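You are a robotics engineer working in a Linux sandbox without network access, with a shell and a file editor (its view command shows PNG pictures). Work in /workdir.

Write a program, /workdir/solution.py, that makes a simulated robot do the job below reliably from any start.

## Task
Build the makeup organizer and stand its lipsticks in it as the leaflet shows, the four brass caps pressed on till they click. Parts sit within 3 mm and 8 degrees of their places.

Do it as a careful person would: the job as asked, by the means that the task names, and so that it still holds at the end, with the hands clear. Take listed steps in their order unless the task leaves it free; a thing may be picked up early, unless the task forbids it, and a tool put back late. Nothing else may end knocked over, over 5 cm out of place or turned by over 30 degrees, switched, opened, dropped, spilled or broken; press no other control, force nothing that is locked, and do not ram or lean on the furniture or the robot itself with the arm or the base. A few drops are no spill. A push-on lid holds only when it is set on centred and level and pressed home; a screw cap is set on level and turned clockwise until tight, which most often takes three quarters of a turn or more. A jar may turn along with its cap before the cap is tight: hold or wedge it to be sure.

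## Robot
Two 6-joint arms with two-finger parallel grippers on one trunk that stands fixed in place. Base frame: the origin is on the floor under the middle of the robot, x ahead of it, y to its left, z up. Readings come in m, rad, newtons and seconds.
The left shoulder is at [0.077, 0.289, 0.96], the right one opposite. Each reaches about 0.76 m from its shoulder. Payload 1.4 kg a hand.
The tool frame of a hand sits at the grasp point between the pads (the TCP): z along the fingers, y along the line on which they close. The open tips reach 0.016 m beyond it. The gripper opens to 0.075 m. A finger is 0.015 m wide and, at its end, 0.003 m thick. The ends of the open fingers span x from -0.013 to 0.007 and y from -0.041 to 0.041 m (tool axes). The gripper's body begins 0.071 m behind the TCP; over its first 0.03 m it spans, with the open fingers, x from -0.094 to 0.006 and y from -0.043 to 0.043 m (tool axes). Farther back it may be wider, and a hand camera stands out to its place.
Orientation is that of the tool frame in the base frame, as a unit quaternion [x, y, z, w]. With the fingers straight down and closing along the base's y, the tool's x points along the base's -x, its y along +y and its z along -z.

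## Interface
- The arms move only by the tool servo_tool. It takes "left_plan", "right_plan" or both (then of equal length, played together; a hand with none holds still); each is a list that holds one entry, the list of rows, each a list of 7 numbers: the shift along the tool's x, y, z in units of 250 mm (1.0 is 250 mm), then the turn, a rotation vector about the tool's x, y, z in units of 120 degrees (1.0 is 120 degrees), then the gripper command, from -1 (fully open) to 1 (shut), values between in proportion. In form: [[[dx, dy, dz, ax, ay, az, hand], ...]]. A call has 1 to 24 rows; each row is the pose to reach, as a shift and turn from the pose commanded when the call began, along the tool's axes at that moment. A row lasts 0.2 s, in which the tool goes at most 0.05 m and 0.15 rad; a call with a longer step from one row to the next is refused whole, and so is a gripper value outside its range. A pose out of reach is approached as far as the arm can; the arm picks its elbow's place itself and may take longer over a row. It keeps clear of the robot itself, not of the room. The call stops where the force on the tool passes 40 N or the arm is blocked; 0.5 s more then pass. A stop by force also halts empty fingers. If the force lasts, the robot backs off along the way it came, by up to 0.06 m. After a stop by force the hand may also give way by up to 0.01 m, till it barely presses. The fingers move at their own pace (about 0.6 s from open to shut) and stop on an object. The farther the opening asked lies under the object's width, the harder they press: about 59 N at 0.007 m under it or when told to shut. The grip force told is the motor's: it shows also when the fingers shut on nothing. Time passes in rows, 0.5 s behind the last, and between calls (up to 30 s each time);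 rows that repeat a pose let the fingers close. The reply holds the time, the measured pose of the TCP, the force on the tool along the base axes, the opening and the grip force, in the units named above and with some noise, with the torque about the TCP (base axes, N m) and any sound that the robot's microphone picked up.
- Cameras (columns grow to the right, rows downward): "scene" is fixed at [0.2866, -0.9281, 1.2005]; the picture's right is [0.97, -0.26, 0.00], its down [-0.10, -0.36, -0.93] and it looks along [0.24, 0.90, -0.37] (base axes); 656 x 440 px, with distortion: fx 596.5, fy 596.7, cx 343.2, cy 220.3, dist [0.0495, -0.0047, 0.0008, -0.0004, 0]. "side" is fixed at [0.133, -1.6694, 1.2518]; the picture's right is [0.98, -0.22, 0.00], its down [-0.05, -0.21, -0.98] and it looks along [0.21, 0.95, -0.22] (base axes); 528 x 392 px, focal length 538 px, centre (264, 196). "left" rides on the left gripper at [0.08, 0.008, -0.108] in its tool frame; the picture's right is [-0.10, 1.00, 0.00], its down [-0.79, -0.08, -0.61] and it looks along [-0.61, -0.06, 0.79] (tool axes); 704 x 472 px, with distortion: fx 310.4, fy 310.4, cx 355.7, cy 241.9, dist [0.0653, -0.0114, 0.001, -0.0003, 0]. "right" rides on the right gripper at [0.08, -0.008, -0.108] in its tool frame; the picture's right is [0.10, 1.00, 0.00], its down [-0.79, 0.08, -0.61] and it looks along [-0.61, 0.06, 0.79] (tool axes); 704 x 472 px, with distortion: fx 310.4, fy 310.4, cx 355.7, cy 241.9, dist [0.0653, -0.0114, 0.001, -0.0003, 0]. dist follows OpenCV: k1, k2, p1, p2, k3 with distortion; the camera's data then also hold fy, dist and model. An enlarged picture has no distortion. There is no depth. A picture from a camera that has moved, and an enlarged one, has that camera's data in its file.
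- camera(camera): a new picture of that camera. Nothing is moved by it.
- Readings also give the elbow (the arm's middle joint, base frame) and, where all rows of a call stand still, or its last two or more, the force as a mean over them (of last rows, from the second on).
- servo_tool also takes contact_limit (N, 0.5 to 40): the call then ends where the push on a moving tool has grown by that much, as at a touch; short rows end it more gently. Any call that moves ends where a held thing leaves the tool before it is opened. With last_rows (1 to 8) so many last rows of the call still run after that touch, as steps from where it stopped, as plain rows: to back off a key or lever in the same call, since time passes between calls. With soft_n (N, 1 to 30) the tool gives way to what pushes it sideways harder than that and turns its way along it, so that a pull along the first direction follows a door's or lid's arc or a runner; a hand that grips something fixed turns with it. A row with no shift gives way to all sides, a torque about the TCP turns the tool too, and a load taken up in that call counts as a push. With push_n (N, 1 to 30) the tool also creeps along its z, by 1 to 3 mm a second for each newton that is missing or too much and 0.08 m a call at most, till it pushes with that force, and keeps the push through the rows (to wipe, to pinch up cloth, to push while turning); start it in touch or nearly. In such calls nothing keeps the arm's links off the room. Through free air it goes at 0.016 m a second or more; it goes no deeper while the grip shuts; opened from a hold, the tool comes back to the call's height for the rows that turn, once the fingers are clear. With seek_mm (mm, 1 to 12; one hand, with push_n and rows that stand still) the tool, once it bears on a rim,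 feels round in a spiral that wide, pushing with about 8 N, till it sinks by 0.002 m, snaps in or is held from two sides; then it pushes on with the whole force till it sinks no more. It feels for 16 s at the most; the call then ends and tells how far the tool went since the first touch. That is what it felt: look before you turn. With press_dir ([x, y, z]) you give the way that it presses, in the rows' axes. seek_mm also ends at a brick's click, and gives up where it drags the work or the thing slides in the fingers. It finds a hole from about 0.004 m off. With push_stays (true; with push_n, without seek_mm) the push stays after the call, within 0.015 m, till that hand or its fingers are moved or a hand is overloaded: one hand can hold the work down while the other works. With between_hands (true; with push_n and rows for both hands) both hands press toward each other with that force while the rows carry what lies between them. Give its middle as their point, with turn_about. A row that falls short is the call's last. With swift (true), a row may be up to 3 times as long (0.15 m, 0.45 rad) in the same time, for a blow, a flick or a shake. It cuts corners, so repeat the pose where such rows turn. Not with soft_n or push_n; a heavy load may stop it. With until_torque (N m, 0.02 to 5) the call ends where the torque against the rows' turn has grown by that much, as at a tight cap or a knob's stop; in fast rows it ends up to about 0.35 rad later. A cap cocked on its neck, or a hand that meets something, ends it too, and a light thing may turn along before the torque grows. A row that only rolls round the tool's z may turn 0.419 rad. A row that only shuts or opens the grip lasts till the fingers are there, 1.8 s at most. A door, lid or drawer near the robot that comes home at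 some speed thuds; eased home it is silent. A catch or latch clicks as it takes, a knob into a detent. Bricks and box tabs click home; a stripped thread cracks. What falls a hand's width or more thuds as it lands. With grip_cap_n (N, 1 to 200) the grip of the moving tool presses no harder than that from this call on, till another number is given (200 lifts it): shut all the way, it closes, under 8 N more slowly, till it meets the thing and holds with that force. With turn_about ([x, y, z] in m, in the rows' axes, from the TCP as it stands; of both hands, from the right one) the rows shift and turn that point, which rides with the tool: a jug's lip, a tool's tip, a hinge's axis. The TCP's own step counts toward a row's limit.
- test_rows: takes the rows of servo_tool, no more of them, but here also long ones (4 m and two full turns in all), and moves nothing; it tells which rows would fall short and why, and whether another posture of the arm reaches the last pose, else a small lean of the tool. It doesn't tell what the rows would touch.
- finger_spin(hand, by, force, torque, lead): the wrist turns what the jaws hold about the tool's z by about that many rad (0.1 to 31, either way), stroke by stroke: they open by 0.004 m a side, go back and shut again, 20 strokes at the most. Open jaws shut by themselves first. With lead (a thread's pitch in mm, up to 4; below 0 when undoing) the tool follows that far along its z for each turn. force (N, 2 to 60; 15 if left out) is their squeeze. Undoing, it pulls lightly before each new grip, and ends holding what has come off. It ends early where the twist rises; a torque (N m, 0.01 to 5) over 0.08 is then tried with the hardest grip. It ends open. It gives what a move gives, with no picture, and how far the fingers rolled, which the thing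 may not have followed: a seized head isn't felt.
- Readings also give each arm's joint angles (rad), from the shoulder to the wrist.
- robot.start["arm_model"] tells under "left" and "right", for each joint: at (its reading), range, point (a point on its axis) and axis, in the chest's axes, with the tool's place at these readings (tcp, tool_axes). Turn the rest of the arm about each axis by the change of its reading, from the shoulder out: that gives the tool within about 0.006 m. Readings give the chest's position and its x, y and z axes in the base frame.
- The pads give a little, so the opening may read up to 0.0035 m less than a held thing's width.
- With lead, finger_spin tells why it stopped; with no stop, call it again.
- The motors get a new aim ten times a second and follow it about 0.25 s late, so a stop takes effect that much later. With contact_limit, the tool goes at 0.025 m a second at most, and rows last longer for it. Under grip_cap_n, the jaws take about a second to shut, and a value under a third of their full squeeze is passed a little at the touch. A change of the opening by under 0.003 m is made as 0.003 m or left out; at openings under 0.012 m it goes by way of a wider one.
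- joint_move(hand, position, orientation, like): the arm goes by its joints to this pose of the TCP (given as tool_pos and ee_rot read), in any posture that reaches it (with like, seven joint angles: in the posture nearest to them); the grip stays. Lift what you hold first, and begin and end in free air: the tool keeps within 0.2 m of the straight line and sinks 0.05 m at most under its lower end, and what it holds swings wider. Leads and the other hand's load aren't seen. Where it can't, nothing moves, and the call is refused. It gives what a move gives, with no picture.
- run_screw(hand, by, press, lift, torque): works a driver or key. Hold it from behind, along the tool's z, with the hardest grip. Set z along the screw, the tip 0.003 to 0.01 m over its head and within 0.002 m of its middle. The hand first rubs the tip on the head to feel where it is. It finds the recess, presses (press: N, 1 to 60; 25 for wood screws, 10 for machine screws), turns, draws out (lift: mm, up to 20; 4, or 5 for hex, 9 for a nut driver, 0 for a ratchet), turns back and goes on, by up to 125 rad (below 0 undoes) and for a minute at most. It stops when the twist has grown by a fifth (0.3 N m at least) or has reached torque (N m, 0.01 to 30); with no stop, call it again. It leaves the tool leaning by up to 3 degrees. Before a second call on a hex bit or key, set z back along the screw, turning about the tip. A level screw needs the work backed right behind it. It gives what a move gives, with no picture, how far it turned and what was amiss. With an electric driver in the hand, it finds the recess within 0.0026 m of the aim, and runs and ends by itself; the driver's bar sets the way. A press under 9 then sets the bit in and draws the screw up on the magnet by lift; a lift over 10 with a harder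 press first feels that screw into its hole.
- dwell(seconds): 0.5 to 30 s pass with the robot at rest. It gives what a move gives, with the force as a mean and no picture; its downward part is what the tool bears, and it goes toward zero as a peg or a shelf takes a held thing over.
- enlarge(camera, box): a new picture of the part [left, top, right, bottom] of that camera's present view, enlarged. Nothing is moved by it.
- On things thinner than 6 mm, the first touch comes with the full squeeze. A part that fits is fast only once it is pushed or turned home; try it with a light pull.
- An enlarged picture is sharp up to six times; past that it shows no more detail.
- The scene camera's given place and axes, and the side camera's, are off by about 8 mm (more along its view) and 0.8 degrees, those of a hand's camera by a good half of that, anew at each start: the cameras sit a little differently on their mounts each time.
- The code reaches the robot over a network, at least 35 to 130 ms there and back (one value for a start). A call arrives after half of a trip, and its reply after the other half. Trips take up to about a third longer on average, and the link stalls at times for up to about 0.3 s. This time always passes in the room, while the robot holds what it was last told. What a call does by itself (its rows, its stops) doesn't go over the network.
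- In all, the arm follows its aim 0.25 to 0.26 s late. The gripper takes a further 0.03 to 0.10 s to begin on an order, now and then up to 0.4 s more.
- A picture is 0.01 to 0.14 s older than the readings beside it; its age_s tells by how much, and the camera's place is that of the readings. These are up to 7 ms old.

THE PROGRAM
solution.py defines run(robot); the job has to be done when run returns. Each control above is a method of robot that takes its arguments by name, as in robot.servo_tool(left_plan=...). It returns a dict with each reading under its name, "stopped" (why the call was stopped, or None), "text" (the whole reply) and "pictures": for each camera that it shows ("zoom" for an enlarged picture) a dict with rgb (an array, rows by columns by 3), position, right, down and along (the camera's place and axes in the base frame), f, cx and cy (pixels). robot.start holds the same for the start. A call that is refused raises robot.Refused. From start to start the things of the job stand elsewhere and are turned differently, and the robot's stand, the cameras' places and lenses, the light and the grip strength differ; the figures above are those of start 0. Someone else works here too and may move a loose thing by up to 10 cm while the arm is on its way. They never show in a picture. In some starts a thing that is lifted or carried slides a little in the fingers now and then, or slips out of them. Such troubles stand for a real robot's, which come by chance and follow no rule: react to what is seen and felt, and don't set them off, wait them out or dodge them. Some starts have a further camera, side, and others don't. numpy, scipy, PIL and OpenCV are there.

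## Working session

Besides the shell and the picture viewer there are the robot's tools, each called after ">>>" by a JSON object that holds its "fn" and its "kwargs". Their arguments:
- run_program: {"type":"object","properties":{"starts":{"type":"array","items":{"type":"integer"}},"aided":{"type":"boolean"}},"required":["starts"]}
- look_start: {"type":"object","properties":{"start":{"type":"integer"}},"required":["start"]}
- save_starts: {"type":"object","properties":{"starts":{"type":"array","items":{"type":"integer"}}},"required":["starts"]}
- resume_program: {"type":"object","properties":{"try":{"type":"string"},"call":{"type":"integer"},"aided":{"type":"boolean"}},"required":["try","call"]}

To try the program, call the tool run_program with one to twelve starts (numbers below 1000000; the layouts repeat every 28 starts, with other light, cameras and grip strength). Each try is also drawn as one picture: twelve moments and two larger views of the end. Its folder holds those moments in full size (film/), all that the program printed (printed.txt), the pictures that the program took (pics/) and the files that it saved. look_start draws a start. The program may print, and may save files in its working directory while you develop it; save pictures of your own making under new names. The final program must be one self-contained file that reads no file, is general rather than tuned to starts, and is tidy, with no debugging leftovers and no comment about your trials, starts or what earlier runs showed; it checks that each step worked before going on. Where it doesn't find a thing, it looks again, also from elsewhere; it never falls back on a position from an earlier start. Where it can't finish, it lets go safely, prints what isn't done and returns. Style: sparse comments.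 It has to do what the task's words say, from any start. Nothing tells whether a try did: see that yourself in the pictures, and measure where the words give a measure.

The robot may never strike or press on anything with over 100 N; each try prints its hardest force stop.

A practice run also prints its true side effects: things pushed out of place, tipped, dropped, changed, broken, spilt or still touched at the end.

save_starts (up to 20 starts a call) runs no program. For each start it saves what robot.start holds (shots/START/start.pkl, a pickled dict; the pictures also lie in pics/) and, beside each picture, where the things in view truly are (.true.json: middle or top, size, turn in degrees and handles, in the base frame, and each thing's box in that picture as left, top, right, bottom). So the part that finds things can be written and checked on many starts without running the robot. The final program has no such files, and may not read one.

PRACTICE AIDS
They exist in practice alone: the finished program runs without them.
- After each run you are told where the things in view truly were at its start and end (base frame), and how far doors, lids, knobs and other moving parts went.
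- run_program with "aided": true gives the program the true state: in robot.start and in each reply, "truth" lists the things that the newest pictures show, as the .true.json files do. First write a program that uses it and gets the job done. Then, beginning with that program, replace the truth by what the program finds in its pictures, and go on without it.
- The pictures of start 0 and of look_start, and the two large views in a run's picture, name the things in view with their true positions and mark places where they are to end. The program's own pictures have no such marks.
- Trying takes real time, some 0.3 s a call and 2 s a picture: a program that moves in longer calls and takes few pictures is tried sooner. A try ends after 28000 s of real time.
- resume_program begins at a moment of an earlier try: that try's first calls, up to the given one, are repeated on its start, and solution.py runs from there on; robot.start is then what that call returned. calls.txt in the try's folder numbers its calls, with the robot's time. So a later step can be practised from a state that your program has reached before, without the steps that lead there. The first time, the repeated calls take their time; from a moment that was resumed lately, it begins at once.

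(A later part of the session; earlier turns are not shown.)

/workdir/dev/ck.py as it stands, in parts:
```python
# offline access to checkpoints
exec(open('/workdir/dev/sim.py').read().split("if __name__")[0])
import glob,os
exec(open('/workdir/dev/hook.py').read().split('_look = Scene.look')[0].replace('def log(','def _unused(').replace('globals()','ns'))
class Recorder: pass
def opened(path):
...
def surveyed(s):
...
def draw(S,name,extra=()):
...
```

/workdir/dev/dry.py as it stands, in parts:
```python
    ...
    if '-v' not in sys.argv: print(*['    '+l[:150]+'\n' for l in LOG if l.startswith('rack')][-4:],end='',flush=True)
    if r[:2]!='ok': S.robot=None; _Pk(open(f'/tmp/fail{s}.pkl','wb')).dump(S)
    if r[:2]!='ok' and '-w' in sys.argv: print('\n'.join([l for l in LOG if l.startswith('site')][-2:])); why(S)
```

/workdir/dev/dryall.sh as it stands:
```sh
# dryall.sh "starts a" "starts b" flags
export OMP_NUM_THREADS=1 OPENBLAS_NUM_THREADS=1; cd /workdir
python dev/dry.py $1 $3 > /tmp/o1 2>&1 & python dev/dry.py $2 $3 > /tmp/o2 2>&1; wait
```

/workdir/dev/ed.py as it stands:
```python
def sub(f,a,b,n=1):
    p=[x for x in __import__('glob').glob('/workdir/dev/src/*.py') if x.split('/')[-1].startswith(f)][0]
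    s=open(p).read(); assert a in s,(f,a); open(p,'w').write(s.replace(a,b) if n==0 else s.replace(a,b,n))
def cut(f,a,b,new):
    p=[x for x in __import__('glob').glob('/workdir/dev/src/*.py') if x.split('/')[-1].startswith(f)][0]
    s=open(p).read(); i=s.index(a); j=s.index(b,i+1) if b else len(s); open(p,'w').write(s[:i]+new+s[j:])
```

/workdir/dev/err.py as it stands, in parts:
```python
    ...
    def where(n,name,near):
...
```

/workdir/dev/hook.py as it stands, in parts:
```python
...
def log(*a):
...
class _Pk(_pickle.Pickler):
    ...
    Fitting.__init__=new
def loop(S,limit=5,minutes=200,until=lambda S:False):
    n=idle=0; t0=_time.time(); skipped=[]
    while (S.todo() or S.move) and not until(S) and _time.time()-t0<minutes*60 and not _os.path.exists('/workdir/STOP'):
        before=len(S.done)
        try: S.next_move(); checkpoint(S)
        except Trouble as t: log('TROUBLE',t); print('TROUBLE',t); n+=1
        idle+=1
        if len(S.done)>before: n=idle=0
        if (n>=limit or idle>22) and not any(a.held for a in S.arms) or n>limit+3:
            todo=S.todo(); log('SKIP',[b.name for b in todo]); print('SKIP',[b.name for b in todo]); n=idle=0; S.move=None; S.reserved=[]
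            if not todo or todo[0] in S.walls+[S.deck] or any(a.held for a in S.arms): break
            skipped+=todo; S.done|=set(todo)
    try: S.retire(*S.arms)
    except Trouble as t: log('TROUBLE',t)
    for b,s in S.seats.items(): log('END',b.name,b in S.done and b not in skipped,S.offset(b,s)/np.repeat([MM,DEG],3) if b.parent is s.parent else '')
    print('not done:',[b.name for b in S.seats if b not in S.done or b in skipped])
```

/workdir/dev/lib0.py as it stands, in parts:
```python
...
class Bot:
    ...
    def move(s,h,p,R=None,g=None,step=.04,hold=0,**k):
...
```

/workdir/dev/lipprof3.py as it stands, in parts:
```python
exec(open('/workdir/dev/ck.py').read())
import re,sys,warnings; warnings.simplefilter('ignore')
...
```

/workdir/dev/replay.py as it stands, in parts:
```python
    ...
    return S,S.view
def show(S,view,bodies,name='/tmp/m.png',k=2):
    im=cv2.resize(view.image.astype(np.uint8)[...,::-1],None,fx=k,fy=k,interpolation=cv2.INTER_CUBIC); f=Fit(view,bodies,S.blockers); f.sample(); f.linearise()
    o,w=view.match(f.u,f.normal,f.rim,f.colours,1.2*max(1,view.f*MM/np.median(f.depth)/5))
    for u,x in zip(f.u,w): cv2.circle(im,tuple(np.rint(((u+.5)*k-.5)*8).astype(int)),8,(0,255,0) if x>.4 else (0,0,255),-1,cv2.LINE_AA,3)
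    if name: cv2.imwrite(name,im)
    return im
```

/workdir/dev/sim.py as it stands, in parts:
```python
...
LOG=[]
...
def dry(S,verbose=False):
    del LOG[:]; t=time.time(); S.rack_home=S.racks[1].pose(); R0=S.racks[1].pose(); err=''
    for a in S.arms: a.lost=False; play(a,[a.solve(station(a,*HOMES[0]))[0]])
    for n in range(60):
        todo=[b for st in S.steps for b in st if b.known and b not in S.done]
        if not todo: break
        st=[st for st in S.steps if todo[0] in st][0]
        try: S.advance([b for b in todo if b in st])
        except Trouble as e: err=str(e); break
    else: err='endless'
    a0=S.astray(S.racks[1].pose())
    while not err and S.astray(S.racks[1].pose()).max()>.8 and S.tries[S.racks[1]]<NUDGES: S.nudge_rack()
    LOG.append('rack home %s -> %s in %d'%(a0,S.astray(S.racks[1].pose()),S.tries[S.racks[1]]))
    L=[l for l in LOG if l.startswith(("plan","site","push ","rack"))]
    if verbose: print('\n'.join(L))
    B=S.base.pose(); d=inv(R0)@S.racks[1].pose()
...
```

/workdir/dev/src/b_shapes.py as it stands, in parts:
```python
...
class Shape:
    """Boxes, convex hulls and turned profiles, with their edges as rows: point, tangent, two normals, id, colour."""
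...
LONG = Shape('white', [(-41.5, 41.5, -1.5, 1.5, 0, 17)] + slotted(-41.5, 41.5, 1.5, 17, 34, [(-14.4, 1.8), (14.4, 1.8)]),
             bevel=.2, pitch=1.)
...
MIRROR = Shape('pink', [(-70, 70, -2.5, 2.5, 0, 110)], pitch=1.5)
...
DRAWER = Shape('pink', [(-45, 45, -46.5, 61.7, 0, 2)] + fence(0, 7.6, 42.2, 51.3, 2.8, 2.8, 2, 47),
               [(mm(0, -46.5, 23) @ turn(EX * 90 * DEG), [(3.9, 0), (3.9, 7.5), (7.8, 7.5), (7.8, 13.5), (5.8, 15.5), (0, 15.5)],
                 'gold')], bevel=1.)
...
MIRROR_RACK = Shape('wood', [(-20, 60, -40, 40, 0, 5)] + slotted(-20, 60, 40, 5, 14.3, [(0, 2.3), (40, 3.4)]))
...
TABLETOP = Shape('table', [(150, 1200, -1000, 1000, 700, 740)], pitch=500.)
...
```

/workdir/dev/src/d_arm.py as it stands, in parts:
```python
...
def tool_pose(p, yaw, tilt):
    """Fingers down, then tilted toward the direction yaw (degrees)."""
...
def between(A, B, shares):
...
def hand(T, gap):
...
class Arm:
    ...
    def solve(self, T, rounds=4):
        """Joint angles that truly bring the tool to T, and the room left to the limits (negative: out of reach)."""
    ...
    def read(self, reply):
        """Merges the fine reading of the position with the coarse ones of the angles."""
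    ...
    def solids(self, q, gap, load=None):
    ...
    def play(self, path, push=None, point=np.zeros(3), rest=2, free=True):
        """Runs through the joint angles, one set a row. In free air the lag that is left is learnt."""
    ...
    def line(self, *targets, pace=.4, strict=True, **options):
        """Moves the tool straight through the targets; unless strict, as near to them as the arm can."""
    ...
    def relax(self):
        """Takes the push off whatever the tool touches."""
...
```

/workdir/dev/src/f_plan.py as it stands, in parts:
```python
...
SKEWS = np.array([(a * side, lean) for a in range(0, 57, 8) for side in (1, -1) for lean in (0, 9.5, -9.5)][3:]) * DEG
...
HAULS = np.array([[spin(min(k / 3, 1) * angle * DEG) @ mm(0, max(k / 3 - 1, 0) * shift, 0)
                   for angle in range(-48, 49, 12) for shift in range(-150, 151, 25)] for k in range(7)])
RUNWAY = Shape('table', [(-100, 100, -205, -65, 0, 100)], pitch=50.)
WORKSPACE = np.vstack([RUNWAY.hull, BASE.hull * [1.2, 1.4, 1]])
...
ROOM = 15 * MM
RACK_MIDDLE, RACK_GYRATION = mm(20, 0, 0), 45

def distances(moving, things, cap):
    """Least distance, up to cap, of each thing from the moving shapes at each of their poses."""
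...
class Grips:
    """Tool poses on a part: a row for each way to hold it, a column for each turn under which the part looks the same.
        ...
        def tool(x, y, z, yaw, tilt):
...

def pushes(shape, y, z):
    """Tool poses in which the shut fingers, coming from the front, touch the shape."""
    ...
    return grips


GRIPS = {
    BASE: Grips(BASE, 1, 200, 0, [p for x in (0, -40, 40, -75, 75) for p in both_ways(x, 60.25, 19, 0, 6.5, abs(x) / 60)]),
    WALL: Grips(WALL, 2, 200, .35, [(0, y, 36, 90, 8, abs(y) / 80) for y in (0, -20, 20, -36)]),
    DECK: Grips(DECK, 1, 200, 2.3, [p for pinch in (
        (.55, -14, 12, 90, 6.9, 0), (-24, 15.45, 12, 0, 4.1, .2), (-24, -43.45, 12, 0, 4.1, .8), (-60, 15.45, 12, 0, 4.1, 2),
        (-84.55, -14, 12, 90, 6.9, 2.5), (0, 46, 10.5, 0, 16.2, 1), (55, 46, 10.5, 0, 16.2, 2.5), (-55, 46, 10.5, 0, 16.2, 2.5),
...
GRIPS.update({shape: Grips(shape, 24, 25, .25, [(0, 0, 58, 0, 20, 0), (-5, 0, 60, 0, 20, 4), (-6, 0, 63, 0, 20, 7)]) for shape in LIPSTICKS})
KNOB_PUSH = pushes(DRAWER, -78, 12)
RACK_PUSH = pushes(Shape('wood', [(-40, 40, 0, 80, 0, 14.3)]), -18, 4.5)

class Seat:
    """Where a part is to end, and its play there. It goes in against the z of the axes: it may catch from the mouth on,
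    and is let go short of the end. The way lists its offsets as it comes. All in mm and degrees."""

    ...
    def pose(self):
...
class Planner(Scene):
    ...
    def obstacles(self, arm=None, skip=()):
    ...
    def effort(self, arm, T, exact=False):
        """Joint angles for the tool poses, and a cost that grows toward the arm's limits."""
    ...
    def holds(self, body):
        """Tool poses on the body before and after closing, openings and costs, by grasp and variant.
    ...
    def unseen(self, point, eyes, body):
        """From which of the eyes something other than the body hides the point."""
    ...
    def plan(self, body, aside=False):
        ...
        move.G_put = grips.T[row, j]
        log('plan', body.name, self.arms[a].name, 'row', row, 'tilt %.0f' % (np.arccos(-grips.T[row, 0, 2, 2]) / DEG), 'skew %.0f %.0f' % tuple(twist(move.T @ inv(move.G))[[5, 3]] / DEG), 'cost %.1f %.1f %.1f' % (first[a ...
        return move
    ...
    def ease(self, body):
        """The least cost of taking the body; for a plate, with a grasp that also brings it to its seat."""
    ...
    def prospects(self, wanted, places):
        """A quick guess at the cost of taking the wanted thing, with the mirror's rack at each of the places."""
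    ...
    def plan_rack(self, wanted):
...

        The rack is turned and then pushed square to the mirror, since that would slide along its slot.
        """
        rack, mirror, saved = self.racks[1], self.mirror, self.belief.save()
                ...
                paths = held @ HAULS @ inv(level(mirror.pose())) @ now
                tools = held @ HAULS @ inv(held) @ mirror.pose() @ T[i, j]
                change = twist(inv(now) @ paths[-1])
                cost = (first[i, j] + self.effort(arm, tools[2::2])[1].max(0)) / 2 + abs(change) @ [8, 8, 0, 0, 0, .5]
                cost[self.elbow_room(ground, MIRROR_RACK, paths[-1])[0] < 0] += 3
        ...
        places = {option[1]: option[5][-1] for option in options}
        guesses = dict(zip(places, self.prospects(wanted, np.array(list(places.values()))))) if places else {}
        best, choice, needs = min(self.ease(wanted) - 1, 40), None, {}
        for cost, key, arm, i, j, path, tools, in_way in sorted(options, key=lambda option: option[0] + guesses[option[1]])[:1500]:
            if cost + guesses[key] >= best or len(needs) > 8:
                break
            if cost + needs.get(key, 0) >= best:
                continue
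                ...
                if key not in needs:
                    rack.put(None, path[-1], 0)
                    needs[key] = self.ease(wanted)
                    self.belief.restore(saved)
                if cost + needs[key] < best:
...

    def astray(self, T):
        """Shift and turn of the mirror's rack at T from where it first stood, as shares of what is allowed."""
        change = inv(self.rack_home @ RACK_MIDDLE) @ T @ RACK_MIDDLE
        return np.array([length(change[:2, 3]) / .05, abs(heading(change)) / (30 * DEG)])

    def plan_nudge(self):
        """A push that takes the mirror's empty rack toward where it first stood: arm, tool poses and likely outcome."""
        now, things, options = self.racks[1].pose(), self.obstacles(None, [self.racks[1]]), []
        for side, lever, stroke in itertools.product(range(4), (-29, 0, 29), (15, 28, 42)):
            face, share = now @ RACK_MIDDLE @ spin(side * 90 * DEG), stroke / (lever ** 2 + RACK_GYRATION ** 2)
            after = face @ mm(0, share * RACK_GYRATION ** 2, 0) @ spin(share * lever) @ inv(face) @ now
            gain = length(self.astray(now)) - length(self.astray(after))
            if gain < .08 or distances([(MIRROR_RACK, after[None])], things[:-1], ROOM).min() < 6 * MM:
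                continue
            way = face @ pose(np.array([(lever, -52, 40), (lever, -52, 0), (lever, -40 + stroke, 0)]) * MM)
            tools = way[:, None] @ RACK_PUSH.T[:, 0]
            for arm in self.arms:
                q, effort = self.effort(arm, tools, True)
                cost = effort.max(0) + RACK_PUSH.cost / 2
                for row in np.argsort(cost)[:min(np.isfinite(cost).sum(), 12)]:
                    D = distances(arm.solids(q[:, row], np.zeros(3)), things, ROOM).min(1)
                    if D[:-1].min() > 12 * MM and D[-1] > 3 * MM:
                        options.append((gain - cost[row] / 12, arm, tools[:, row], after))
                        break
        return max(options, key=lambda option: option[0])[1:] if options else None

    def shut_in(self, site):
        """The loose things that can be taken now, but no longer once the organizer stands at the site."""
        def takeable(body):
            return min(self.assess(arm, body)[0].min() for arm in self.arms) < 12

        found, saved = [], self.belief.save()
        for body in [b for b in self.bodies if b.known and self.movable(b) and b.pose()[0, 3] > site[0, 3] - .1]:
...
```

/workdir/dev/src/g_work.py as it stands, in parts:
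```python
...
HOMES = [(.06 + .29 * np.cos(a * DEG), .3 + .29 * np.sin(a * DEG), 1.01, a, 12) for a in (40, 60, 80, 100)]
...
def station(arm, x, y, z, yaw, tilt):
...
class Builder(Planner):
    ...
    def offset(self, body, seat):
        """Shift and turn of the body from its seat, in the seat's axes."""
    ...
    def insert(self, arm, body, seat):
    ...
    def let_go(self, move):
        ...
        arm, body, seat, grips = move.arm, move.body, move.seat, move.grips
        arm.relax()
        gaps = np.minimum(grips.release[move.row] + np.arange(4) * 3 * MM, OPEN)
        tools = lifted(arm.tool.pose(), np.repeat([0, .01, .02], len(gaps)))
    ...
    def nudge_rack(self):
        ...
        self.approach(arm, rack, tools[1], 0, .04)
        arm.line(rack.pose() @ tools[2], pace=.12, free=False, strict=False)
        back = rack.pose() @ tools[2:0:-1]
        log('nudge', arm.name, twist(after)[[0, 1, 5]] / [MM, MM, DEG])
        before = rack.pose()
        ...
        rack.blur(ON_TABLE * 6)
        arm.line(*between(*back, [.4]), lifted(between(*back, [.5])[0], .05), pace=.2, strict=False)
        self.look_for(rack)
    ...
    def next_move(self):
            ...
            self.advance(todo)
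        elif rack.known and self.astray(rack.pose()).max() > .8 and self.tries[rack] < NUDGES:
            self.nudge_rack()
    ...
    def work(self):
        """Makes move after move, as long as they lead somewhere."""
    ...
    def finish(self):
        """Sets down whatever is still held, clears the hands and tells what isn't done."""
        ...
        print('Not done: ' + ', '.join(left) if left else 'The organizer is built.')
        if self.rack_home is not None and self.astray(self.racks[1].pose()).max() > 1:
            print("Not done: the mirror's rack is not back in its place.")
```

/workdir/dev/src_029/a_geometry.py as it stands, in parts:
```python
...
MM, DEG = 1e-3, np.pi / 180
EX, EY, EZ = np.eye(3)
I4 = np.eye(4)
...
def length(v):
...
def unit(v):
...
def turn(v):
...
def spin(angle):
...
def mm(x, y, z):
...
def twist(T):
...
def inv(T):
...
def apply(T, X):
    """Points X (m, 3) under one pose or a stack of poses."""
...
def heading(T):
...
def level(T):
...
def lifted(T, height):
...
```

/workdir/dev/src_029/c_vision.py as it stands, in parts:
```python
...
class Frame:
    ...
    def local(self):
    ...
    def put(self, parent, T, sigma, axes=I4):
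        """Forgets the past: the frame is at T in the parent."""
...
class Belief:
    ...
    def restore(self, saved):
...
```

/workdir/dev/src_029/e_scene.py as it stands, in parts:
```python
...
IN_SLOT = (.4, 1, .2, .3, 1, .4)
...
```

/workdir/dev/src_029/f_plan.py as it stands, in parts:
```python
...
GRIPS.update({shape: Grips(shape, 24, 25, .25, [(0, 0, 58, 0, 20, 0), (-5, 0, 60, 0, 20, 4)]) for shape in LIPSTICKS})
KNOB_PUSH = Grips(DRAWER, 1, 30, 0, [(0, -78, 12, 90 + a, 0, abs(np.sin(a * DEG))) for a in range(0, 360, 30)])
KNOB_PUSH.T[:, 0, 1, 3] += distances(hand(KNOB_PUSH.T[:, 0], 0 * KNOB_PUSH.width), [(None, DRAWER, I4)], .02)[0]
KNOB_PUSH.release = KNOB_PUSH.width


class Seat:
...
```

```bash
cd /workdir; cat > /tmp/v.py <<'EOF'
exec(open('/workdir/dev/ck.py').read())
S,F=opened('/tmp/fail7.pkl'); rack=S.racks[1]; L=S.long; g=GRIPS[LONG]
print('mirror local',twist(inv(F.mirror.local)@S.mirror.local)/np.repeat([MM,DEG],3))
T,G,opening,cost=S.holds(L); ang=np.round(heading(T@inv(G))/DEG); lean=np.tile(SKEWS[:,1],2)/DEG
for ml in (-9.5,0,9.5):
    M=inv(L.local)@F.mirror.local@turn(EX*ml*DEG); print('mirror lean',ml,'top at',apply(M,EZ*.11)*1000)
    D=distances(hand(T.reshape(-1,4,4),opening.ravel()),[(None,MIRROR,M),(None,MIRROR_RACK,inv(L.local)),(None,TABLETOP,inv(L.pose()))],5*MM).min(0).reshape(T.shape[:2])
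    ok=(D>1.2*MM)&np.isfinite(cost); tilt=np.round(np.arccos(-g.T[:,0,2,2])/DEG*np.sign(g.T[:,0,1,2]*1+g.T[:,0,0,2])).astype(int)
    for t in sorted(set(tilt)):
        rows=tilt==t; m=ok[rows][:,:len(SKEWS)].any(0)
        if m.any(): print('  tilt',t,*['lean %d: %s'%(l,sorted(set(ang[0,:len(SKEWS)][m&(lean[:len(SKEWS)]==l)].astype(int).tolist()))) for l in (-9.5,0,9.5)])
EOF
python /tmp/v.py | cut -c1-230
```

```text
mirror local [ 0.55  1.03 -0.7   9.46  0.01  0.37]
mirror lean -9.5 top at [ -0.    53.67 110.56]
  tilt -40 lean -9: [-56, -48, -40, -32, -24, -16] lean 0: [-56, -48, -40, -32, -24, -16, -8, 0] lean 9: [-56, -48, -40, -32, -24, -16, -8, 0, 8, 16]
  tilt -28 lean -9: [-56, -48, -40, -32, -24] lean 0: [-56, -48, -40, -32, -24, -16, -8, 0] lean 9: [-56, -48, -40, -32, -24, -16, -8, 0, 8, 16]
  tilt -15 lean -9: [-56, -48, -40, -32] lean 0: [-56, -48, -40, -32, -24, -16, -8, 0] lean 9: [-56, -48, -40, -32, -24, -16, -8, 0, 8, 16]
  tilt 0 lean -9: [-56, -48] lean 0: [-56, -48, -40, -32, -24, -16, -8, 0, 8] lean 9: [-56, -48, -40, -32, -24, -16, -8, 0, 8, 16]
  tilt 10 lean -9: [] lean 0: [-56, -48, -40, -32, -24, -16, -8, 0, 8] lean 9: [-56, -48, -40, -32, -24, -16, -8, 0, 8, 16, 24]
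  tilt 20 lean -9: [] lean 0: [-8, 0, 8, 16] lean 9: [-56, -48, -40, -32, -24, -16, -8, 0, 8, 16, 24, 32, 40, 48]
  tilt 28 lean -9: [] lean 0: [0, 8, 16, 24, 32, 40] lean 9: [-24, -16, -8, 0, 8, 16, 24, 32, 40, 48, 56]
  tilt 35 lean -9: [] lean 0: [0, 8, 16, 24, 32, 40, 48, 56] lean 9: [-16, -8, 0, 8, 16, 24, 32, 40, 48, 56]
  tilt 42 lean -9: [56] lean 0: [0, 8, 16, 24, 32, 40, 48, 56] lean 9: [-16, -8, 0, 8, 16, 24, 32, 40, 48, 56]
  tilt 47 lean -9: [48, 56] lean 0: [0, 8, 16, 24, 32, 40, 48, 56] lean 9: [-16, -8, 0, 8, 16, 24, 32, 40, 48, 56]
  tilt 51 lean -9: [32, 40, 48, 56] lean 0: [0, 8, 16, 24, 32, 40, 48, 56] lean 9: [-16, -8, 0, 8, 16, 24, 32, 40, 48, 56]
  tilt 54 lean -9: [32, 40, 48, 56] lean 0: [0, 8, 16, 24, 32, 40, 48, 56] lean 9: [-16, -8, 0, 8, 16, 24, 32, 40, 48, 56]
  tilt 57 lean -9: [24, 32, 40, 48, 56] lean 0: [0, 8, 16, 24, 32, 40, 48, 56] lean 9: [-8, 0, 8, 16, 24, 32, 40, 48, 56]
  tilt 61 lean -9: [16, 24, 32, 40, 48, 56] lean 0: [0, 8, 16, 24, 32, 40, 48, 56] lean 9: [-8, 0, 8, 16, 24, 32, 40, 48, 56]
  tilt 62 lean -9: [16, 24, 32, 40, 48, 56] lean 0: [0, 8, 16, 24, 32, 40, 48, 56] lean 9: [-8, 0, 8, 16, 24, 32, 40, 48, 56]
mirror lean 0 top at [  0.    35.47 111.22]
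  tilt -40 lean -9: [-56, -48, -40, -32] lean 0: [-56, -48, -40, -32, -24, -16] lean 9: [-56, -48, -40, -32, -24, -16, -8, 0]
  tilt -28 lean -9: [-56, -48, -40] lean 0: [-56, -48, -40, -32, -24] lean 9: [-56, -48, -40, -32, -24, -16, -8, 0]
  tilt -15 lean -9: [-56, -48] lean 0: [-56, -48, -40, -32] lean 9: [-56, -48, -40, -32, -24, -16, -8, 0]
  tilt 0 lean -9: [] lean 0: [] lean 9: [-56, -48, -40, -32, -24, -16, -8, 0, 8]
  tilt 10 lean -9: [] lean 0: [] lean 9: [-16, -8, 0, 8]
  tilt 20 lean -9: [] lean 0: [] lean 9: [-8, 0, 8, 16]
  tilt 28 lean -9: [] lean 0: [] lean 9: [0, 8, 16, 24]
  tilt 35 lean -9: [] lean 0: [] lean 9: [0, 8, 16, 24, 32, 40, 48, 56]
  tilt 42 lean -9: [] lean 0: [] lean 9: [0, 8, 16, 24, 32, 40, 48, 56]
  tilt 47 lean -9: [] lean 0: [32, 40, 48, 56] lean 9: [0, 8, 16, 24, 32, 40, 48, 56]
  tilt 51 lean -9: [56] lean 0: [16, 24, 32, 40, 48, 56] lean 9: [0, 8, 16, 24, 32, 40, 48, 56]
  tilt 54 lean -9: [56] lean 0: [16, 24, 32, 40, 48, 56] lean 9: [0, 8, 16, 24, 32, 40, 48, 56]
  tilt 57 lean -9: [48, 56] lean 0: [8, 16, 24, 32, 40, 48, 56] lean 9: [0, 8, 16, 24, 32, 40, 48, 56]
  tilt 61 lean -9: [40, 48, 56] lean 0: [8, 16, 24, 32, 40, 48, 56] lean 9: [0, 8, 16, 24, 32, 40, 48, 56]
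  tilt 62 lean -9: [40, 48, 56] lean 0: [8, 16, 24, 32, 40, 48, 56] lean 9: [0, 8, 16, 24, 32, 40, 48, 56]
mirror lean 9.5 top at [  0.    17.4  108.87]
  tilt -40 lean -9: [] lean 0: [-56, -48, -40, -32] lean 9: [-56, -48, -40, -32, -24]
  tilt -28 lean -9: [-56] lean 0: [-56, -48] lean 9: [-56, -48, -40, -32]
  tilt -15 lean -9: [] lean 0: [] lean 9: [-56]
  tilt 47 lean -9: [] lean 0: [] lean 9: [56]
  tilt 51 lean -9: [] lean 0: [] lean 9: [40, 48, 56]
  tilt 54 lean -9: [] lean 0: [] lean 9: [32, 40, 48, 56]
  tilt 57 lean -9: [] lean 0: [] lean 9: [32, 40, 48, 56]
  tilt 61 lean -9: [] lean 0: [56] lean 9: [24, 32, 40, 48, 56]
  tilt 62 lean -9: [] lean 0: [56] lean 9: [24, 32, 40, 48, 56]
```

```bash
cd /workdir; cat > /tmp/p4.py <<'EOF'
import sys; sys.path.insert(0,'dev')
from ed import *
sub('f_', "RUNWAY = Shape(", "AWAY = turn(EX * -9 * DEG)\nRUNWAY = Shape(")
sub('f_', """        The rack is turned and then pushed square to the mirror, since that would slide along its slot.
""", """        The rack is turned and then pushed square to the mirror, since that would slide along its slot. The mirror is
        left leaning away from the long divider.
""")
sub('f_', """                tools = held @ HAULS @ inv(held) @ mirror.pose() @ T[i, j]
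""", """                tools = np.concatenate([held @ HAULS @ inv(held) @ mirror.pose() @ T[i, j], held @ HAULS[-1:] @ AWAY @ G[i, j]])
""")
sub('f_', "self.effort(arm, tools[2::2])[1].max(0)) / 2 + abs(change)", "self.effort(arm, tools[[2, 4, 7]])[1].max(0)) / 2 + abs(change)")
sub('f_', """        guesses = dict(zip(places, self.prospects(wanted, np.array(list(places.values()))))) if places else {}
        best, choice, needs = min(self.ease(wanted) - 1, 40), None, {}
""", """        best, choice, needs = min(self.ease(wanted) - 1, 40), None, {}
        mirror.put(rack, level(mirror.local) @ AWAY, 0)
        guesses = dict(zip(places, self.prospects(wanted, np.array(list(places.values()))))) if places else {}
        self.belief.restore(saved)
""")
sub('f_', """                    rack.put(None, path[-1], 0)
""", """                    rack.put(None, path[-1], 0)
                    mirror.put(rack, level(mirror.local) @ AWAY, 0)
""")
sub('g_', """            arm.relax()
        finally:""", """            if move.body is self.mirror:
                T = self.mirror.pose()
                arm.line(level(T) @ AWAY @ inv(T) @ arm.tool.pose(), pace=.2, strict=False, free=False)
                self.mirror.put(thing, level(self.mirror.local) @ AWAY, IN_SLOT)
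            arm.relax()
        finally:""")
s=open('dev/dry.py').read()
s=s.replace("    if r[:2]!='ok': S.robot=None;","    S.robot=None;")
open('dev/dry.py','w').write(s)
s=open('dev/sim.py').read()
s=s.replace("    a0=S.astray(S.racks[1].pose())\n","    a0=S.astray(S.racks[1].pose()); S.rack_before=S.racks[1].pose()\n")
open('dev/sim.py','w').write(s)
EOF
python /tmp/p4.py; sh dev/dryall.sh "7 5 6 19 20" "8 23 24 25" "-w"; cat /tmp/o1 /tmp/o2 | cut -c1-220
```

```text
7 ok                                 moves 26 parks 3 drags 3 base 0.48 0.10 170 rack 68 mm -30 deg worst 6.3 cap left   64s
    rack for cap now inf best 4.0 tried 2 of 304/1009 right [ 45.74  -8.23 -64.  ] skew -16 []
     rack for short divider now inf best 40.0 tried 9 of 394/430
     rack home [0.88 2.13] -> [1.37 1.03] in 8
5 ok                                 moves 30 parks 8 drags 3 base 0.48 0.02 179 rack 32 mm -55 deg worst 4.9 long divi  89s
    rack home [0.65 1.87] -> [0.65 1.87] in 6
6 ok                                 moves 26 parks 5 drags 1 base 0.46 -0.04 -90 rack 48 mm -22 deg worst 5.6 long divi  87s
    rack home [0.29 1.87] -> [0.97 0.77] in 8
19 ok                                 moves 25 parks 4 drags 1 base 0.46 0.04 -80 rack 54 mm -23 deg worst 5.9 long divi  63s
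    rack home [0.22 2.4 ] -> [1.08 0.78] in 8
20 ok                                 moves 26 parks 5 drags 1 base 0.46 -0.04 -99 rack 33 mm -39 deg worst 6.8 long divi  88s
    rack home [0.39 1.87] -> [0.67 1.33] in 7
8 ok                                 moves 25 parks 3 drags 2 base 0.44 -0.08 179 rack 19 mm -3 deg worst 2.4 red lipst  64s
    rack for cap now inf best 3.5 tried 1 of 385/703 right [-15.41  71.16 -52.  ] skew -40 []
     rack home [1.21 1.73] -> [0.39 0.11] in 2
23 ok                                 moves 25 parks 4 drags 1 base 0.46 0.06 -80 rack 61 mm -47 deg worst 6.3 long divi  68s
    rack home [0.65 2.4 ] -> [1.23 1.59] in 7
24 ok                                 moves 24 parks 3 drags 1 base 0.46 -0.02 -100 rack 14 mm -39 deg worst 4.7 long divi  94s
    rack home [0.28 1.33] -> [0.28 1.33] in 6
25 ok                                 moves 27 parks 6 drags 1 base 0.42 0.04 -79 rack 16 mm -47 deg worst 5.2 long divi  89s
    rack home [0.33 1.6 ] -> [0.33 1.6 ] in 6
```

```bash
cd /workdir; cat > /tmp/v.py <<'EOF'
exec(open('/workdir/dev/ck.py').read())
ims=[]
for s in (5,6,7,19,20,23,24,25):
    S,F=opened(f'/tmp/fail{s}.pkl'); H=apply(S.rack_home,MIRROR_RACK.hull); S.racks[1].put(None,S.rack_before,0); draw(S,'/tmp/b.png',[H]); b=cv2.imread('/tmp/b.png')
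    cv2.putText(b,str(s),(110,380),0,1,(0,0,0),2)
    for r in (.6,.7): cv2.circle(b,(int(-.04*640),int((.7+.3)*640)),int(r*640),(150,150,150),1)
    ims.append(cv2.resize(b[350:770,100:490],None,fx=1,fy=1))
cv2.imwrite('/tmp/m.png',np.vstack([np.hstack(ims[:4]),np.hstack(ims[4:])]))
EOF
python /tmp/v.py
```

```text
(no output)
```

View /tmp/m.png

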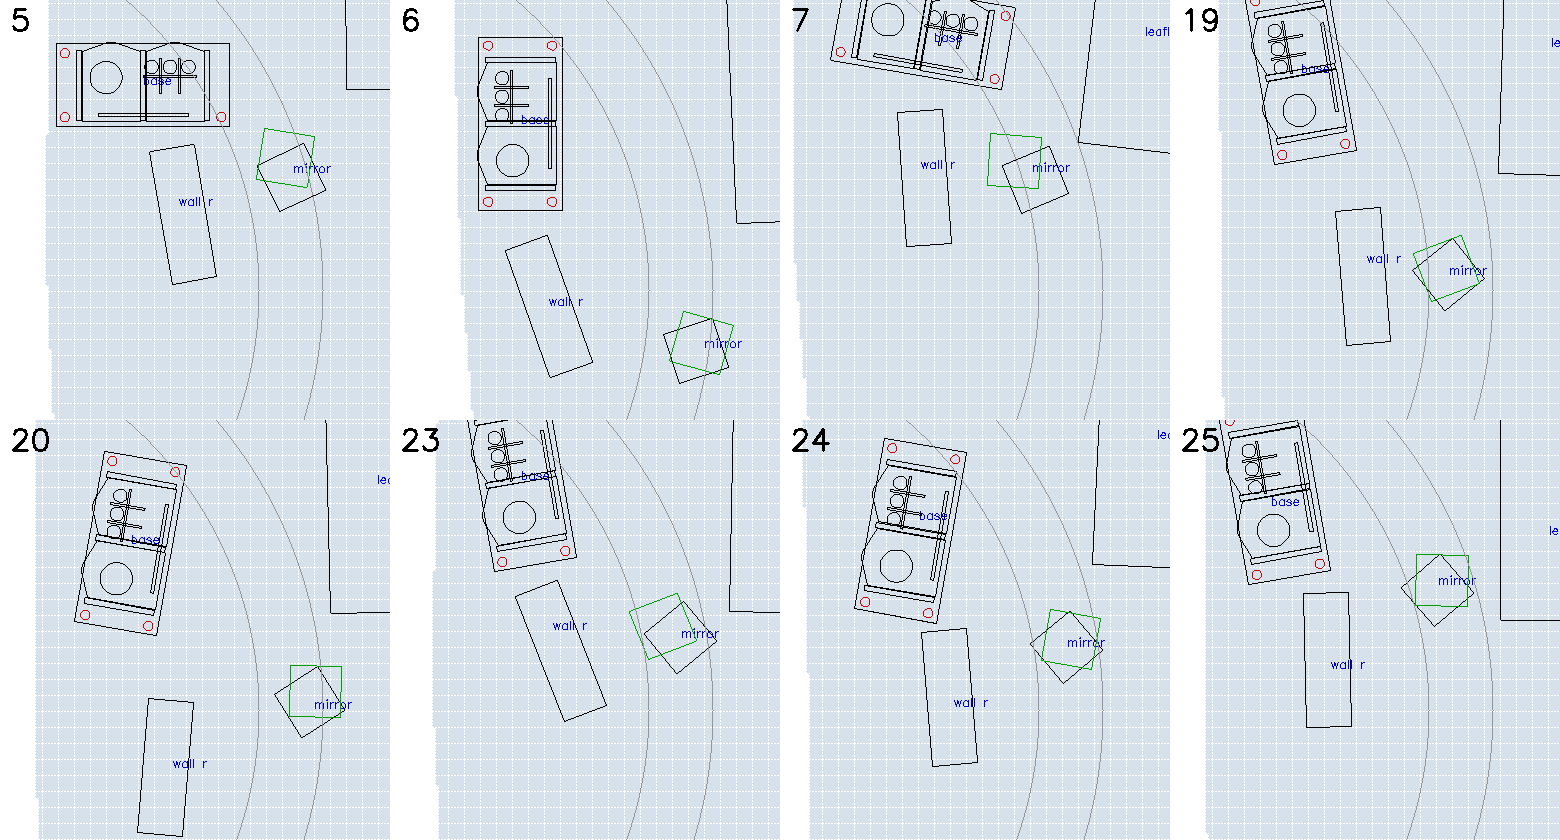

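```bash
cd /workdir; cat > /tmp/p5.py <<'EOF'
import sys; sys.path.insert(0,'dev')
from ed import *
cut('f_', "def pushes(shape, y, z):", "GRIPS = {\n", '''def pokes():
    """Tool poses in which the shut fingers touch a low block along y at the origin."""
    yaw, tilt, roll = np.reshape(np.meshgrid(np.arange(0, 360, 15), (15, 30, 42, 49, 53, 57), np.arange(-90, 91, 45) * DEG), (3, -1))
    T = tool_pose(np.zeros(3), yaw, tilt) @ spin(roll)
    T = T[T[:, 1, 2] > -.45]
    tips = apply(T, np.array(list(itertools.product((7, -9), (3, -3), (16, 8)))) * MM)
    T[:, 2, 3] = 6 * MM - tips[..., 2].min(1)
    T[:, :2, 3] = -tips[np.arange(len(T)), np.where(tips[..., 2] + T[:, 2:3, 3] < 15 * MM, tips[..., 1], -1).argmax(1), :2]
    return T


''')
cut('f_', "KNOB_PUSH = pushes(", "\n\nclass Seat", """KNOB_PUSH = Grips(DRAWER, 1, 30, 0, [(0, -78, 12, 90 + a, 0, abs(np.sin(a * DEG))) for a in range(0, 360, 30)])
KNOB_PUSH.T[:, 0, 1, 3] += distances(hand(KNOB_PUSH.T[:, 0], 0 * KNOB_PUSH.width), [(None, DRAWER, I4)], .02)[0]
KNOB_PUSH.release = KNOB_PUSH.width
POKES = pokes()
""")
sub('f_', "mm(20, 0, 0), 45", "mm(20, 0, 0), 50 * MM")
cut('f_', "    def astray(self, T):", "    def shut_in(", '''    def astray(self, T):
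        """How far the mirror's rack at T is shifted and turned from where it first stood; 1 is the most allowed."""
        change = inv(self.rack_home @ RACK_MIDDLE) @ T @ RACK_MIDDLE
        return np.linalg.norm([length(change[:2, 3]) / .05, heading(change) / (30 * DEG)], 5)

    def plan_nudge(self):
        """A push that takes the mirror's empty rack toward where it first stood: arm, tool poses and likely outcome."""
        now, things, options = self.racks[1].pose(), self.obstacles(None, [self.racks[1]]), []
        margins = np.array([[3 * MM if t[0] in ('table', *self.racks) else 12 * MM] for t in things])
        for side, spot, slant in itertools.product(range(4), (-29, 0, 29), (-25, 0, 25)):
            touch = now @ RACK_MIDDLE @ spin(side * 90 * DEG) @ mm(spot, -40, 0)
            lever = -apply(inv(touch @ spin(slant * DEG)) @ now, RACK_MIDDLE[:3, 3])[0]
            pivot = touch @ spin(slant * DEG) @ pose(-EX * lever) @ pose(EY * apply(inv(touch @ spin(slant * DEG)) @ now, RACK_MIDDLE[:3, 3])[1])
            ahead = (touch @ spin(slant * DEG))[:3, 1]
            for stroke in (.014, .025, .036):
                share = stroke / (lever ** 2 + RACK_GYRATION ** 2)
                after = pivot @ pose(EY * share * RACK_GYRATION ** 2) @ spin(share * lever) @ inv(pivot) @ now
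                gain = self.astray(now) - self.astray(after)
                if gain > .05 and distances([(MIRROR_RACK, after[None])], things[:-1], ROOM).min() > 5 * MM:
                    way = pose([EZ * .04 - touch[:3, 1] * .01, -touch[:3, 1] * .01, 0 * EZ, ahead * stroke]) @ touch
                    options.append((gain, way[:, None] @ POKES, after))
        for gain, tools, after in sorted(options, key=lambda option: -option[0]):
            for arm in self.arms[::1 if now[1, 3] > 0 else -1]:
                q, effort = self.effort(arm, tools, True)
                rows = np.argsort(effort.max(0))[:min((effort.max(0) < 5).sum(), 40)]
                if len(rows):
                    D = distances(arm.solids(q[:, rows].reshape(-1, 6), np.zeros(4 * len(rows))), things, ROOM)
                    rows = rows[(D.reshape(len(things), 4, -1).min(1) > margins).all(0)]
                if len(rows):
                    return arm, tools[:, rows[0]], after

''')
cut('g_', "        arm.line(rack.pose() @ tools[2], pace=.12", "        log('nudge',", """        arm.line(*rack.pose() @ tools[2:], pace=.12, free=False, strict=False)
        back = between(*rack.pose() @ tools[[3, 1]], [.3, .4])
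""")
sub('g_', "arm.line(*between(*back, [.4]), lifted(between(*back, [.5])[0], .05), pace=.2, strict=False)", "arm.line(back[0], lifted(back[1], .05), pace=.2, strict=False)")
sub('g_', "self.astray(rack.pose()).max() > .8", "self.astray(rack.pose()) > .88")
sub('g_', "self.astray(self.racks[1].pose()).max() > 1", "self.astray(self.racks[1].pose()) > 1")
s=open('dev/sim.py').read()
s=s.replace("S.astray(S.racks[1].pose()).max()>.8","S.astray(S.racks[1].pose())>.88").replace("'rack home %s -> %s in %d'","'rack home %.2f -> %.2f in %d'")
open('dev/sim.py','w').write(s)
EOF
python /tmp/p5.py; cat > /tmp/v.py <<'EOF'
exec(open('/workdir/dev/ck.py').read())
print(len(POKES))
for s in (5,6,7,8,19,20,23,24,25):
    S,F=opened(f'/tmp/fail{s}.pkl'); r=S.racks[1]; r.put(None,S.rack_before,0); out=[]; t=time.time()
    show=lambda T:(lambda c:'(%.0f %.0f, %.0f)'%(*((T@RACK_MIDDLE)[:2,3]-(S.rack_home@RACK_MIDDLE)[:2,3])*1000,heading(c)/DEG))(inv(S.rack_home)@T)
    for k in range(6):
        out.append(show(r.pose()))
        if S.astray(r.pose())<.88: break
        n=S.plan_nudge()
        if not n: out.append('none'); break
        out.append('tilt %.0f'%(np.arccos(-n[1][0,2,2])/DEG)); r.put(None,n[2],0)
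    print(s,*out,'%.2f'%S.astray(r.pose()),'%.1fs'%(time.time()-t))
EOF
python /tmp/v.py
```

```text
565
5 (10 -31, -56) tilt 57 (10 -10, -36) tilt 57 (29 -3, -15) 0.63 0.5s
6 (-8 -12, -56) tilt 57 (-6 9, -36) tilt 53 (-1 -11, -15) 0.51 0.3s
7 (33 -29, -64) tilt 57 (34 -8, -44) tilt 57 (28 11, -23) 0.81 0.5s
8 (-23 56, -52) tilt 30 (-19 36, -32) tilt 30 (-7 18, -11) 0.44 0.3s
19 (4 -10, -72) tilt 57 (-1 10, -52) tilt 42 (11 -7, -31) tilt 57 (-6 5, -11) 0.36 0.4s
20 (-10 -17, -56) tilt 57 (11 -14, -36) tilt 57 (-7 -24, -15) 0.58 0.4s
23 (27 -18, -72) tilt 57 (22 2, -52) tilt 42 (5 -10, -31) tilt 57 (17 7, -11) 0.42 0.5s
24 (-7 -12, -40) tilt 57 (13 -7, -20) 0.66 0.1s
25 (-7 -15, -48) tilt 57 (-13 5, -28) tilt 57 (4 17, -7) 0.36 0.5s
```

```bash
cd /workdir; cat > /tmp/p6.py <<'EOF'
import sys; sys.path.insert(0,'dev')
from ed import *
cut('f_', "            touch = now @ RACK_MIDDLE @ spin(side", "                gain = self.astray(now)", '''            touch = now @ RACK_MIDDLE @ spin(side * 90 * DEG) @ mm(spot, -40, 0)
            push = touch @ spin(slant * DEG)
            middle = (inv(push) @ now @ RACK_MIDDLE)[:3, 3]
            for stroke in (.014, .025, .036):
                share = stroke / (middle[0] ** 2 + RACK_GYRATION ** 2)
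                after = push @ pose(middle + EY * share * RACK_GYRATION ** 2) @ spin(-share * middle[0]) @ pose(-middle) @ inv(push) @ now
''')
sub('f_', "0 * EZ, ahead * stroke])", "0 * EZ, push[:3, 1] * stroke])")
s=open('dev/hook.py').read()
i=s.index('def loop(')
s=s[:i]+'''class Cap(BaseException): pass
_checkpoint=checkpoint; _limits={}
def checkpoint(S,tag=''):
    _checkpoint(S,tag)
    if not S.move and (_time.time()>_limits['time'] or S.robot.n>_limits['calls'] or _limits['until'](S)): raise Cap
def loop(S,minutes=85,calls=1600,until=lambda S:False):
    _limits.update(time=_time.time()+60*minutes,calls=S.robot.n+calls,until=until)
    try: S.work()
    except Cap: log('CAPPED'); print('CAPPED')
    S.finish()
    for b,s in S.seats.items(): log('END',b.name,b in S.done-S.given_up,S.offset(b,s)/np.repeat([MM,DEG],3) if b.parent is s.parent else '')
    log('END rack',twist(inv(S.rack_home@RACK_MIDDLE)@S.racks[1].pose()@RACK_MIDDLE)[[0,1,5]]/[MM,MM,DEG])
'''
open('dev/hook.py','w').write(s)
EOF
python /tmp/p6.py; python /tmp/v.py | head -3; cat > /tmp/w.py <<'EOF'
exec(open('/workdir/dev/ck.py').read())
ns['checkpoint']=lambda S:None
Builder.second_view=lambda *a:False
for s in map(int,sys.argv[1:]):
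    S=surveyed(s); S.drags=Counter(); S.jobs=[]; S.workloads[:]=np.nan; S.rack_home=S.racks[1].pose(); t=time.time()
    for a in S.arms: a.lost=False; play(a,[a.solve(station(a,*HOMES[0]))[0]])
    _c=Builder.cross_check
    def cc(S,cam,body,*a):
        eye=cam.pose()[:3,3]; arm=S.move.arm; d=unit(eye-body.pose()[:3,3]); print('  helper',body.name,cam.name,'dist %.2f'%length(eye-body.pose()[:3,3]),'normal %.2f up %.2f'%(abs(d@arm.tool.pose()[:3,1]),d[2]),'hidden',S.unseen(body.pose()[:3,3]+EZ*.003,eye[None],body)); return True
    Builder.cross_check=cc
    S.work(); S.finish(); print(s,time.time()-t); print(*[l+'\n' for l in LOG if l.startswith(('TROUBLE','   inspected','nudge')) or 'route' in l]); del LOG[:]
EOF
export OMP_NUM_THREADS=1; (python /tmp/w.py 0 > /tmp/o1 2>&1 & python /tmp/w.py 5 > /tmp/o2 2>&1; wait); cat /tmp/o1 /tmp/o2 | cut -c1-170
```

```text
565
5 (10 -31, -56) tilt 57 (10 -10, -36) tilt 57 (29 -3, -15) 0.63 0.5s
6 (-8 -12, -56) tilt 57 (-6 9, -36) tilt 53 (-1 -11, -15) 0.51 0.2s
  helper wall left dist 0.29 normal 0.97 up 0.23 hidden [False]
  helper wall left dist 0.29 normal 0.96 up 0.23 hidden [False]
  helper long divider left dist 0.29 normal 0.84 up 0.43 hidden [False]
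  helper short divider left dist 0.29 normal 0.96 up 0.23 hidden [False]
  helper short divider left dist 0.29 normal 0.96 up 0.23 hidden [False]
  helper mirror left dist 0.29 normal 0.84 up 0.43 hidden [False]
The organizer is built.
0 92.64333438873291
   inspected drawer True True [ 0.  -1.2 -0.   0.   0.   0. ] [0.5 3.2 0.1 0.1 0.1 0.6]
    inspected drawer True True [-0.  -1.2 -0.   0.   0.   0. ] [0.5 3.2 0.1 0.1 0.1 0.6]
 nudge right [ 9.97 11.71 20.41]
 nudged [ 9.97 11.71 20.41] 0.655334124301664
    inspected drawer True True [ 0.  -1.2 -0.   0.   0.   0. ] [0.71 5.12 0.14 0.14 0.14 0.85]
    inspected drawer True True [ 0.  -1.2 -0.   0.   0.   0. ] [0.71 5.12 0.14 0.14 0.14 0.85]
    inspected red lipstick True True [ 0.  0.  0.  0.  0. -0.] [1.  1.  0.  0.3 0.3 0. ]
    inspected purple lipstick True True [ 0.  0.  0.  0.  0. -0.] [1.41 1.41 0.   0.42 0.42 0.  ]
    inspected orange lipstick True True [ 0.  0.  0.  0.  0. -0.] [0. 0. 0. 0. 0. 0.]
    inspected short divider True True [0. 0. 0. 0. 0. 0.] [0.   0.   0.   0.   0.   4.47]
    inspected short divider True True [0. 0. 0. 0. 0. 0.] [0.  0.  0.  0.  0.  4.9]
    inspected long divider True True [0. 0. 0. 0. 0. 0.] [0. 0. 0. 0. 0. 0.]
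    inspected cup True True [ 0.  0.  0.  0.  0. -0.] [0. 0. 0. 0. 0. 0.]
    inspected mirror True True [0. 0. 0. 0. 0. 0.] [0. 0. 0. 0. 0. 0.]

  helper wall left dist 0.29 normal 0.98 up 0.22 hidden [ True]
  helper wall left dist 0.29 normal 0.93 up 0.22 hidden [False]
Trouble: no room for the drawer
Trouble: no room for the drawer
Trouble: no room for the drawer
Trouble: no room for the drawer
Trouble: no room for the drawer
Trouble: no room for the drawer
Trouble: no room for the drawer
Not done: deck, cap, cap, cap, cap, drawer, drawer, long divider, short divider, short divider, cup, mirror, red lipstick, purple lipstick, orange lipstick
5 170.97488737106323
TROUBLE no room for the drawer 
 TROUBLE no room for the drawer 
 TROUBLE no room for the drawer 
 TROUBLE no room for the drawer 
 TROUBLE no room for the drawer 
 TROUBLE no room for the drawer 
 TROUBLE no room for the drawer 
```

```bash
cd /workdir; cat > /tmp/w2.py <<'EOF'
exec(open('/workdir/dev/ck.py').read())
class Cap(BaseException): pass
def L(*a):
    LOG.append(' '.join(map(str,a)))
    if a[0]=='TROUBLE': raise Cap
ns['log']=L
ns['checkpoint']=lambda S:None
for s in map(int,sys.argv[1:]):
    S=surveyed(s); S.drags=Counter(); S.jobs=[]; S.workloads[:]=np.nan; S.rack_home=S.racks[1].pose(); t=time.time()
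    for a in S.arms: a.lost=False; play(a,[a.solve(station(a,*HOMES[0]))[0]])
    draw(S,'/tmp/a.png')
    try: S.work()
    except Cap: pass
    print(*[l[:150]+'\n' for l in LOG if l.startswith(('TROUBLE','plan','site','rack'))]); draw(S,'/tmp/b.png',S.reserved); S.robot=None; _Pk(open('/tmp/f.pkl','wb')).dump(S)
    cv2.imwrite('/tmp/m.png',np.hstack([cv2.imread('/tmp/a.png'),cv2.imread('/tmp/b.png')]))
EOF
python /tmp/w2.py 5
```

```text
Trouble: no room for the drawer
site: stay 131.4 best 131.4 ideal 42.8
 plan wall left row 62 tilt 51 skew 0 0 cost 1.2 0.8 2.1 seat []
 site: stay 131.4 best 44.4 ideal 42.8 left wall [0.46 0.08] -80 ['red lipstick', 'purple lipstick', 'orange lipstick', 'cap', 'cap', 'purple lipstick'
 plan red lipstick right row 5 tilt 20 skew 0 0 cost 0.2 0.2 7.0 park [ 0.45 -0.35] 0 []
 site: stay 131.4 best 43.2 ideal 41.6 left wall [0.46 0.08] -80 ['purple lipstick', 'orange lipstick', 'cap', 'cap', 'purple lipstick']
 plan purple lipstick left row 6 tilt 28 skew 0 0 cost 0.2 0.4 7.5 park [0.6  0.38] 0 []
 site: stay 130.2 best 40.8 ideal 40.4 left wall [0.46 0.08] -80 ['orange lipstick', 'cap', 'cap']
 plan orange lipstick left row 6 tilt 28 skew 0 0 cost 0.2 0.3 7.5 park [0.43 0.68] 0 []
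 site: stay 129.0 best 39.6 ideal 39.2 left wall [0.46 0.08] -80 ['cap', 'cap']
 plan cap right row 6 tilt 28 skew 0 0 cost 0.6 0.5 4.6 park [ 0.4  -0.15] 0 []
 site: stay 127.8 best 38.4 ideal 38.0 left wall [0.46 0.08] -80 ['cap']
 plan cap left row 5 tilt 20 skew 0 0 cost 0.4 0.5 4.6 park [0.45 0.3 ] 0 []
 site: stay 126.6 best 37.2 ideal 36.8 left wall [0.46 0.08] -80 []
 site: stay 33.9 best 33.9 ideal 33.9
 plan wall right row 6 tilt 28 skew 0 0 cost 0.3 0.3 0.5 seat []
 plan wall right row 9 tilt 47 skew 0 0 cost 0.6 1.3 1.8 seat []
 plan deck left row 137 tilt 57 skew 0 0 cost 2.2 6.5 20.7 park [0.58 0.45] -120 ['drawer', 'purple lipstick']
 plan drawer left row 78 tilt 28 skew 0 0 cost 0.4 0.6 4.9 park [0.65 0.23] -60 []
 plan deck left row 137 tilt 57 skew 0 0 cost 2.2 6.5 21.4 park [0.5  0.63] -120 ['drawer']
 plan drawer left row 79 tilt 35 skew 0 0 cost 0.6 0.6 9.3 park [0.65 0.1 ] -90 []
 plan deck left row 159 tilt 54 skew 0 0 cost 2.0 10.4 26.4 park [ 0.43 -0.35] 90 ['red lipstick', 'cap', 'cap']
 plan red lipstick right row 6 tilt 28 skew 0 0 cost 0.2 0.3 7.1 park [ 0.58 -0.37] 0 []
 site: stay 76.8 best 73.3 ideal 73.1 left wall [0.5  0.06] -170 ['drawer']
 plan drawer left row 6 tilt 35 skew 0 0 cost 1.8 6.1 21.6 park [0.68 0.25] -150 ['drawer']
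 plan drawer left row 6 tilt 35 skew 0 0 cost 1.8 6.1 21.7 park [0.68 0.25] -150 ['drawer']
 TROUBLE no room for the drawer 
```

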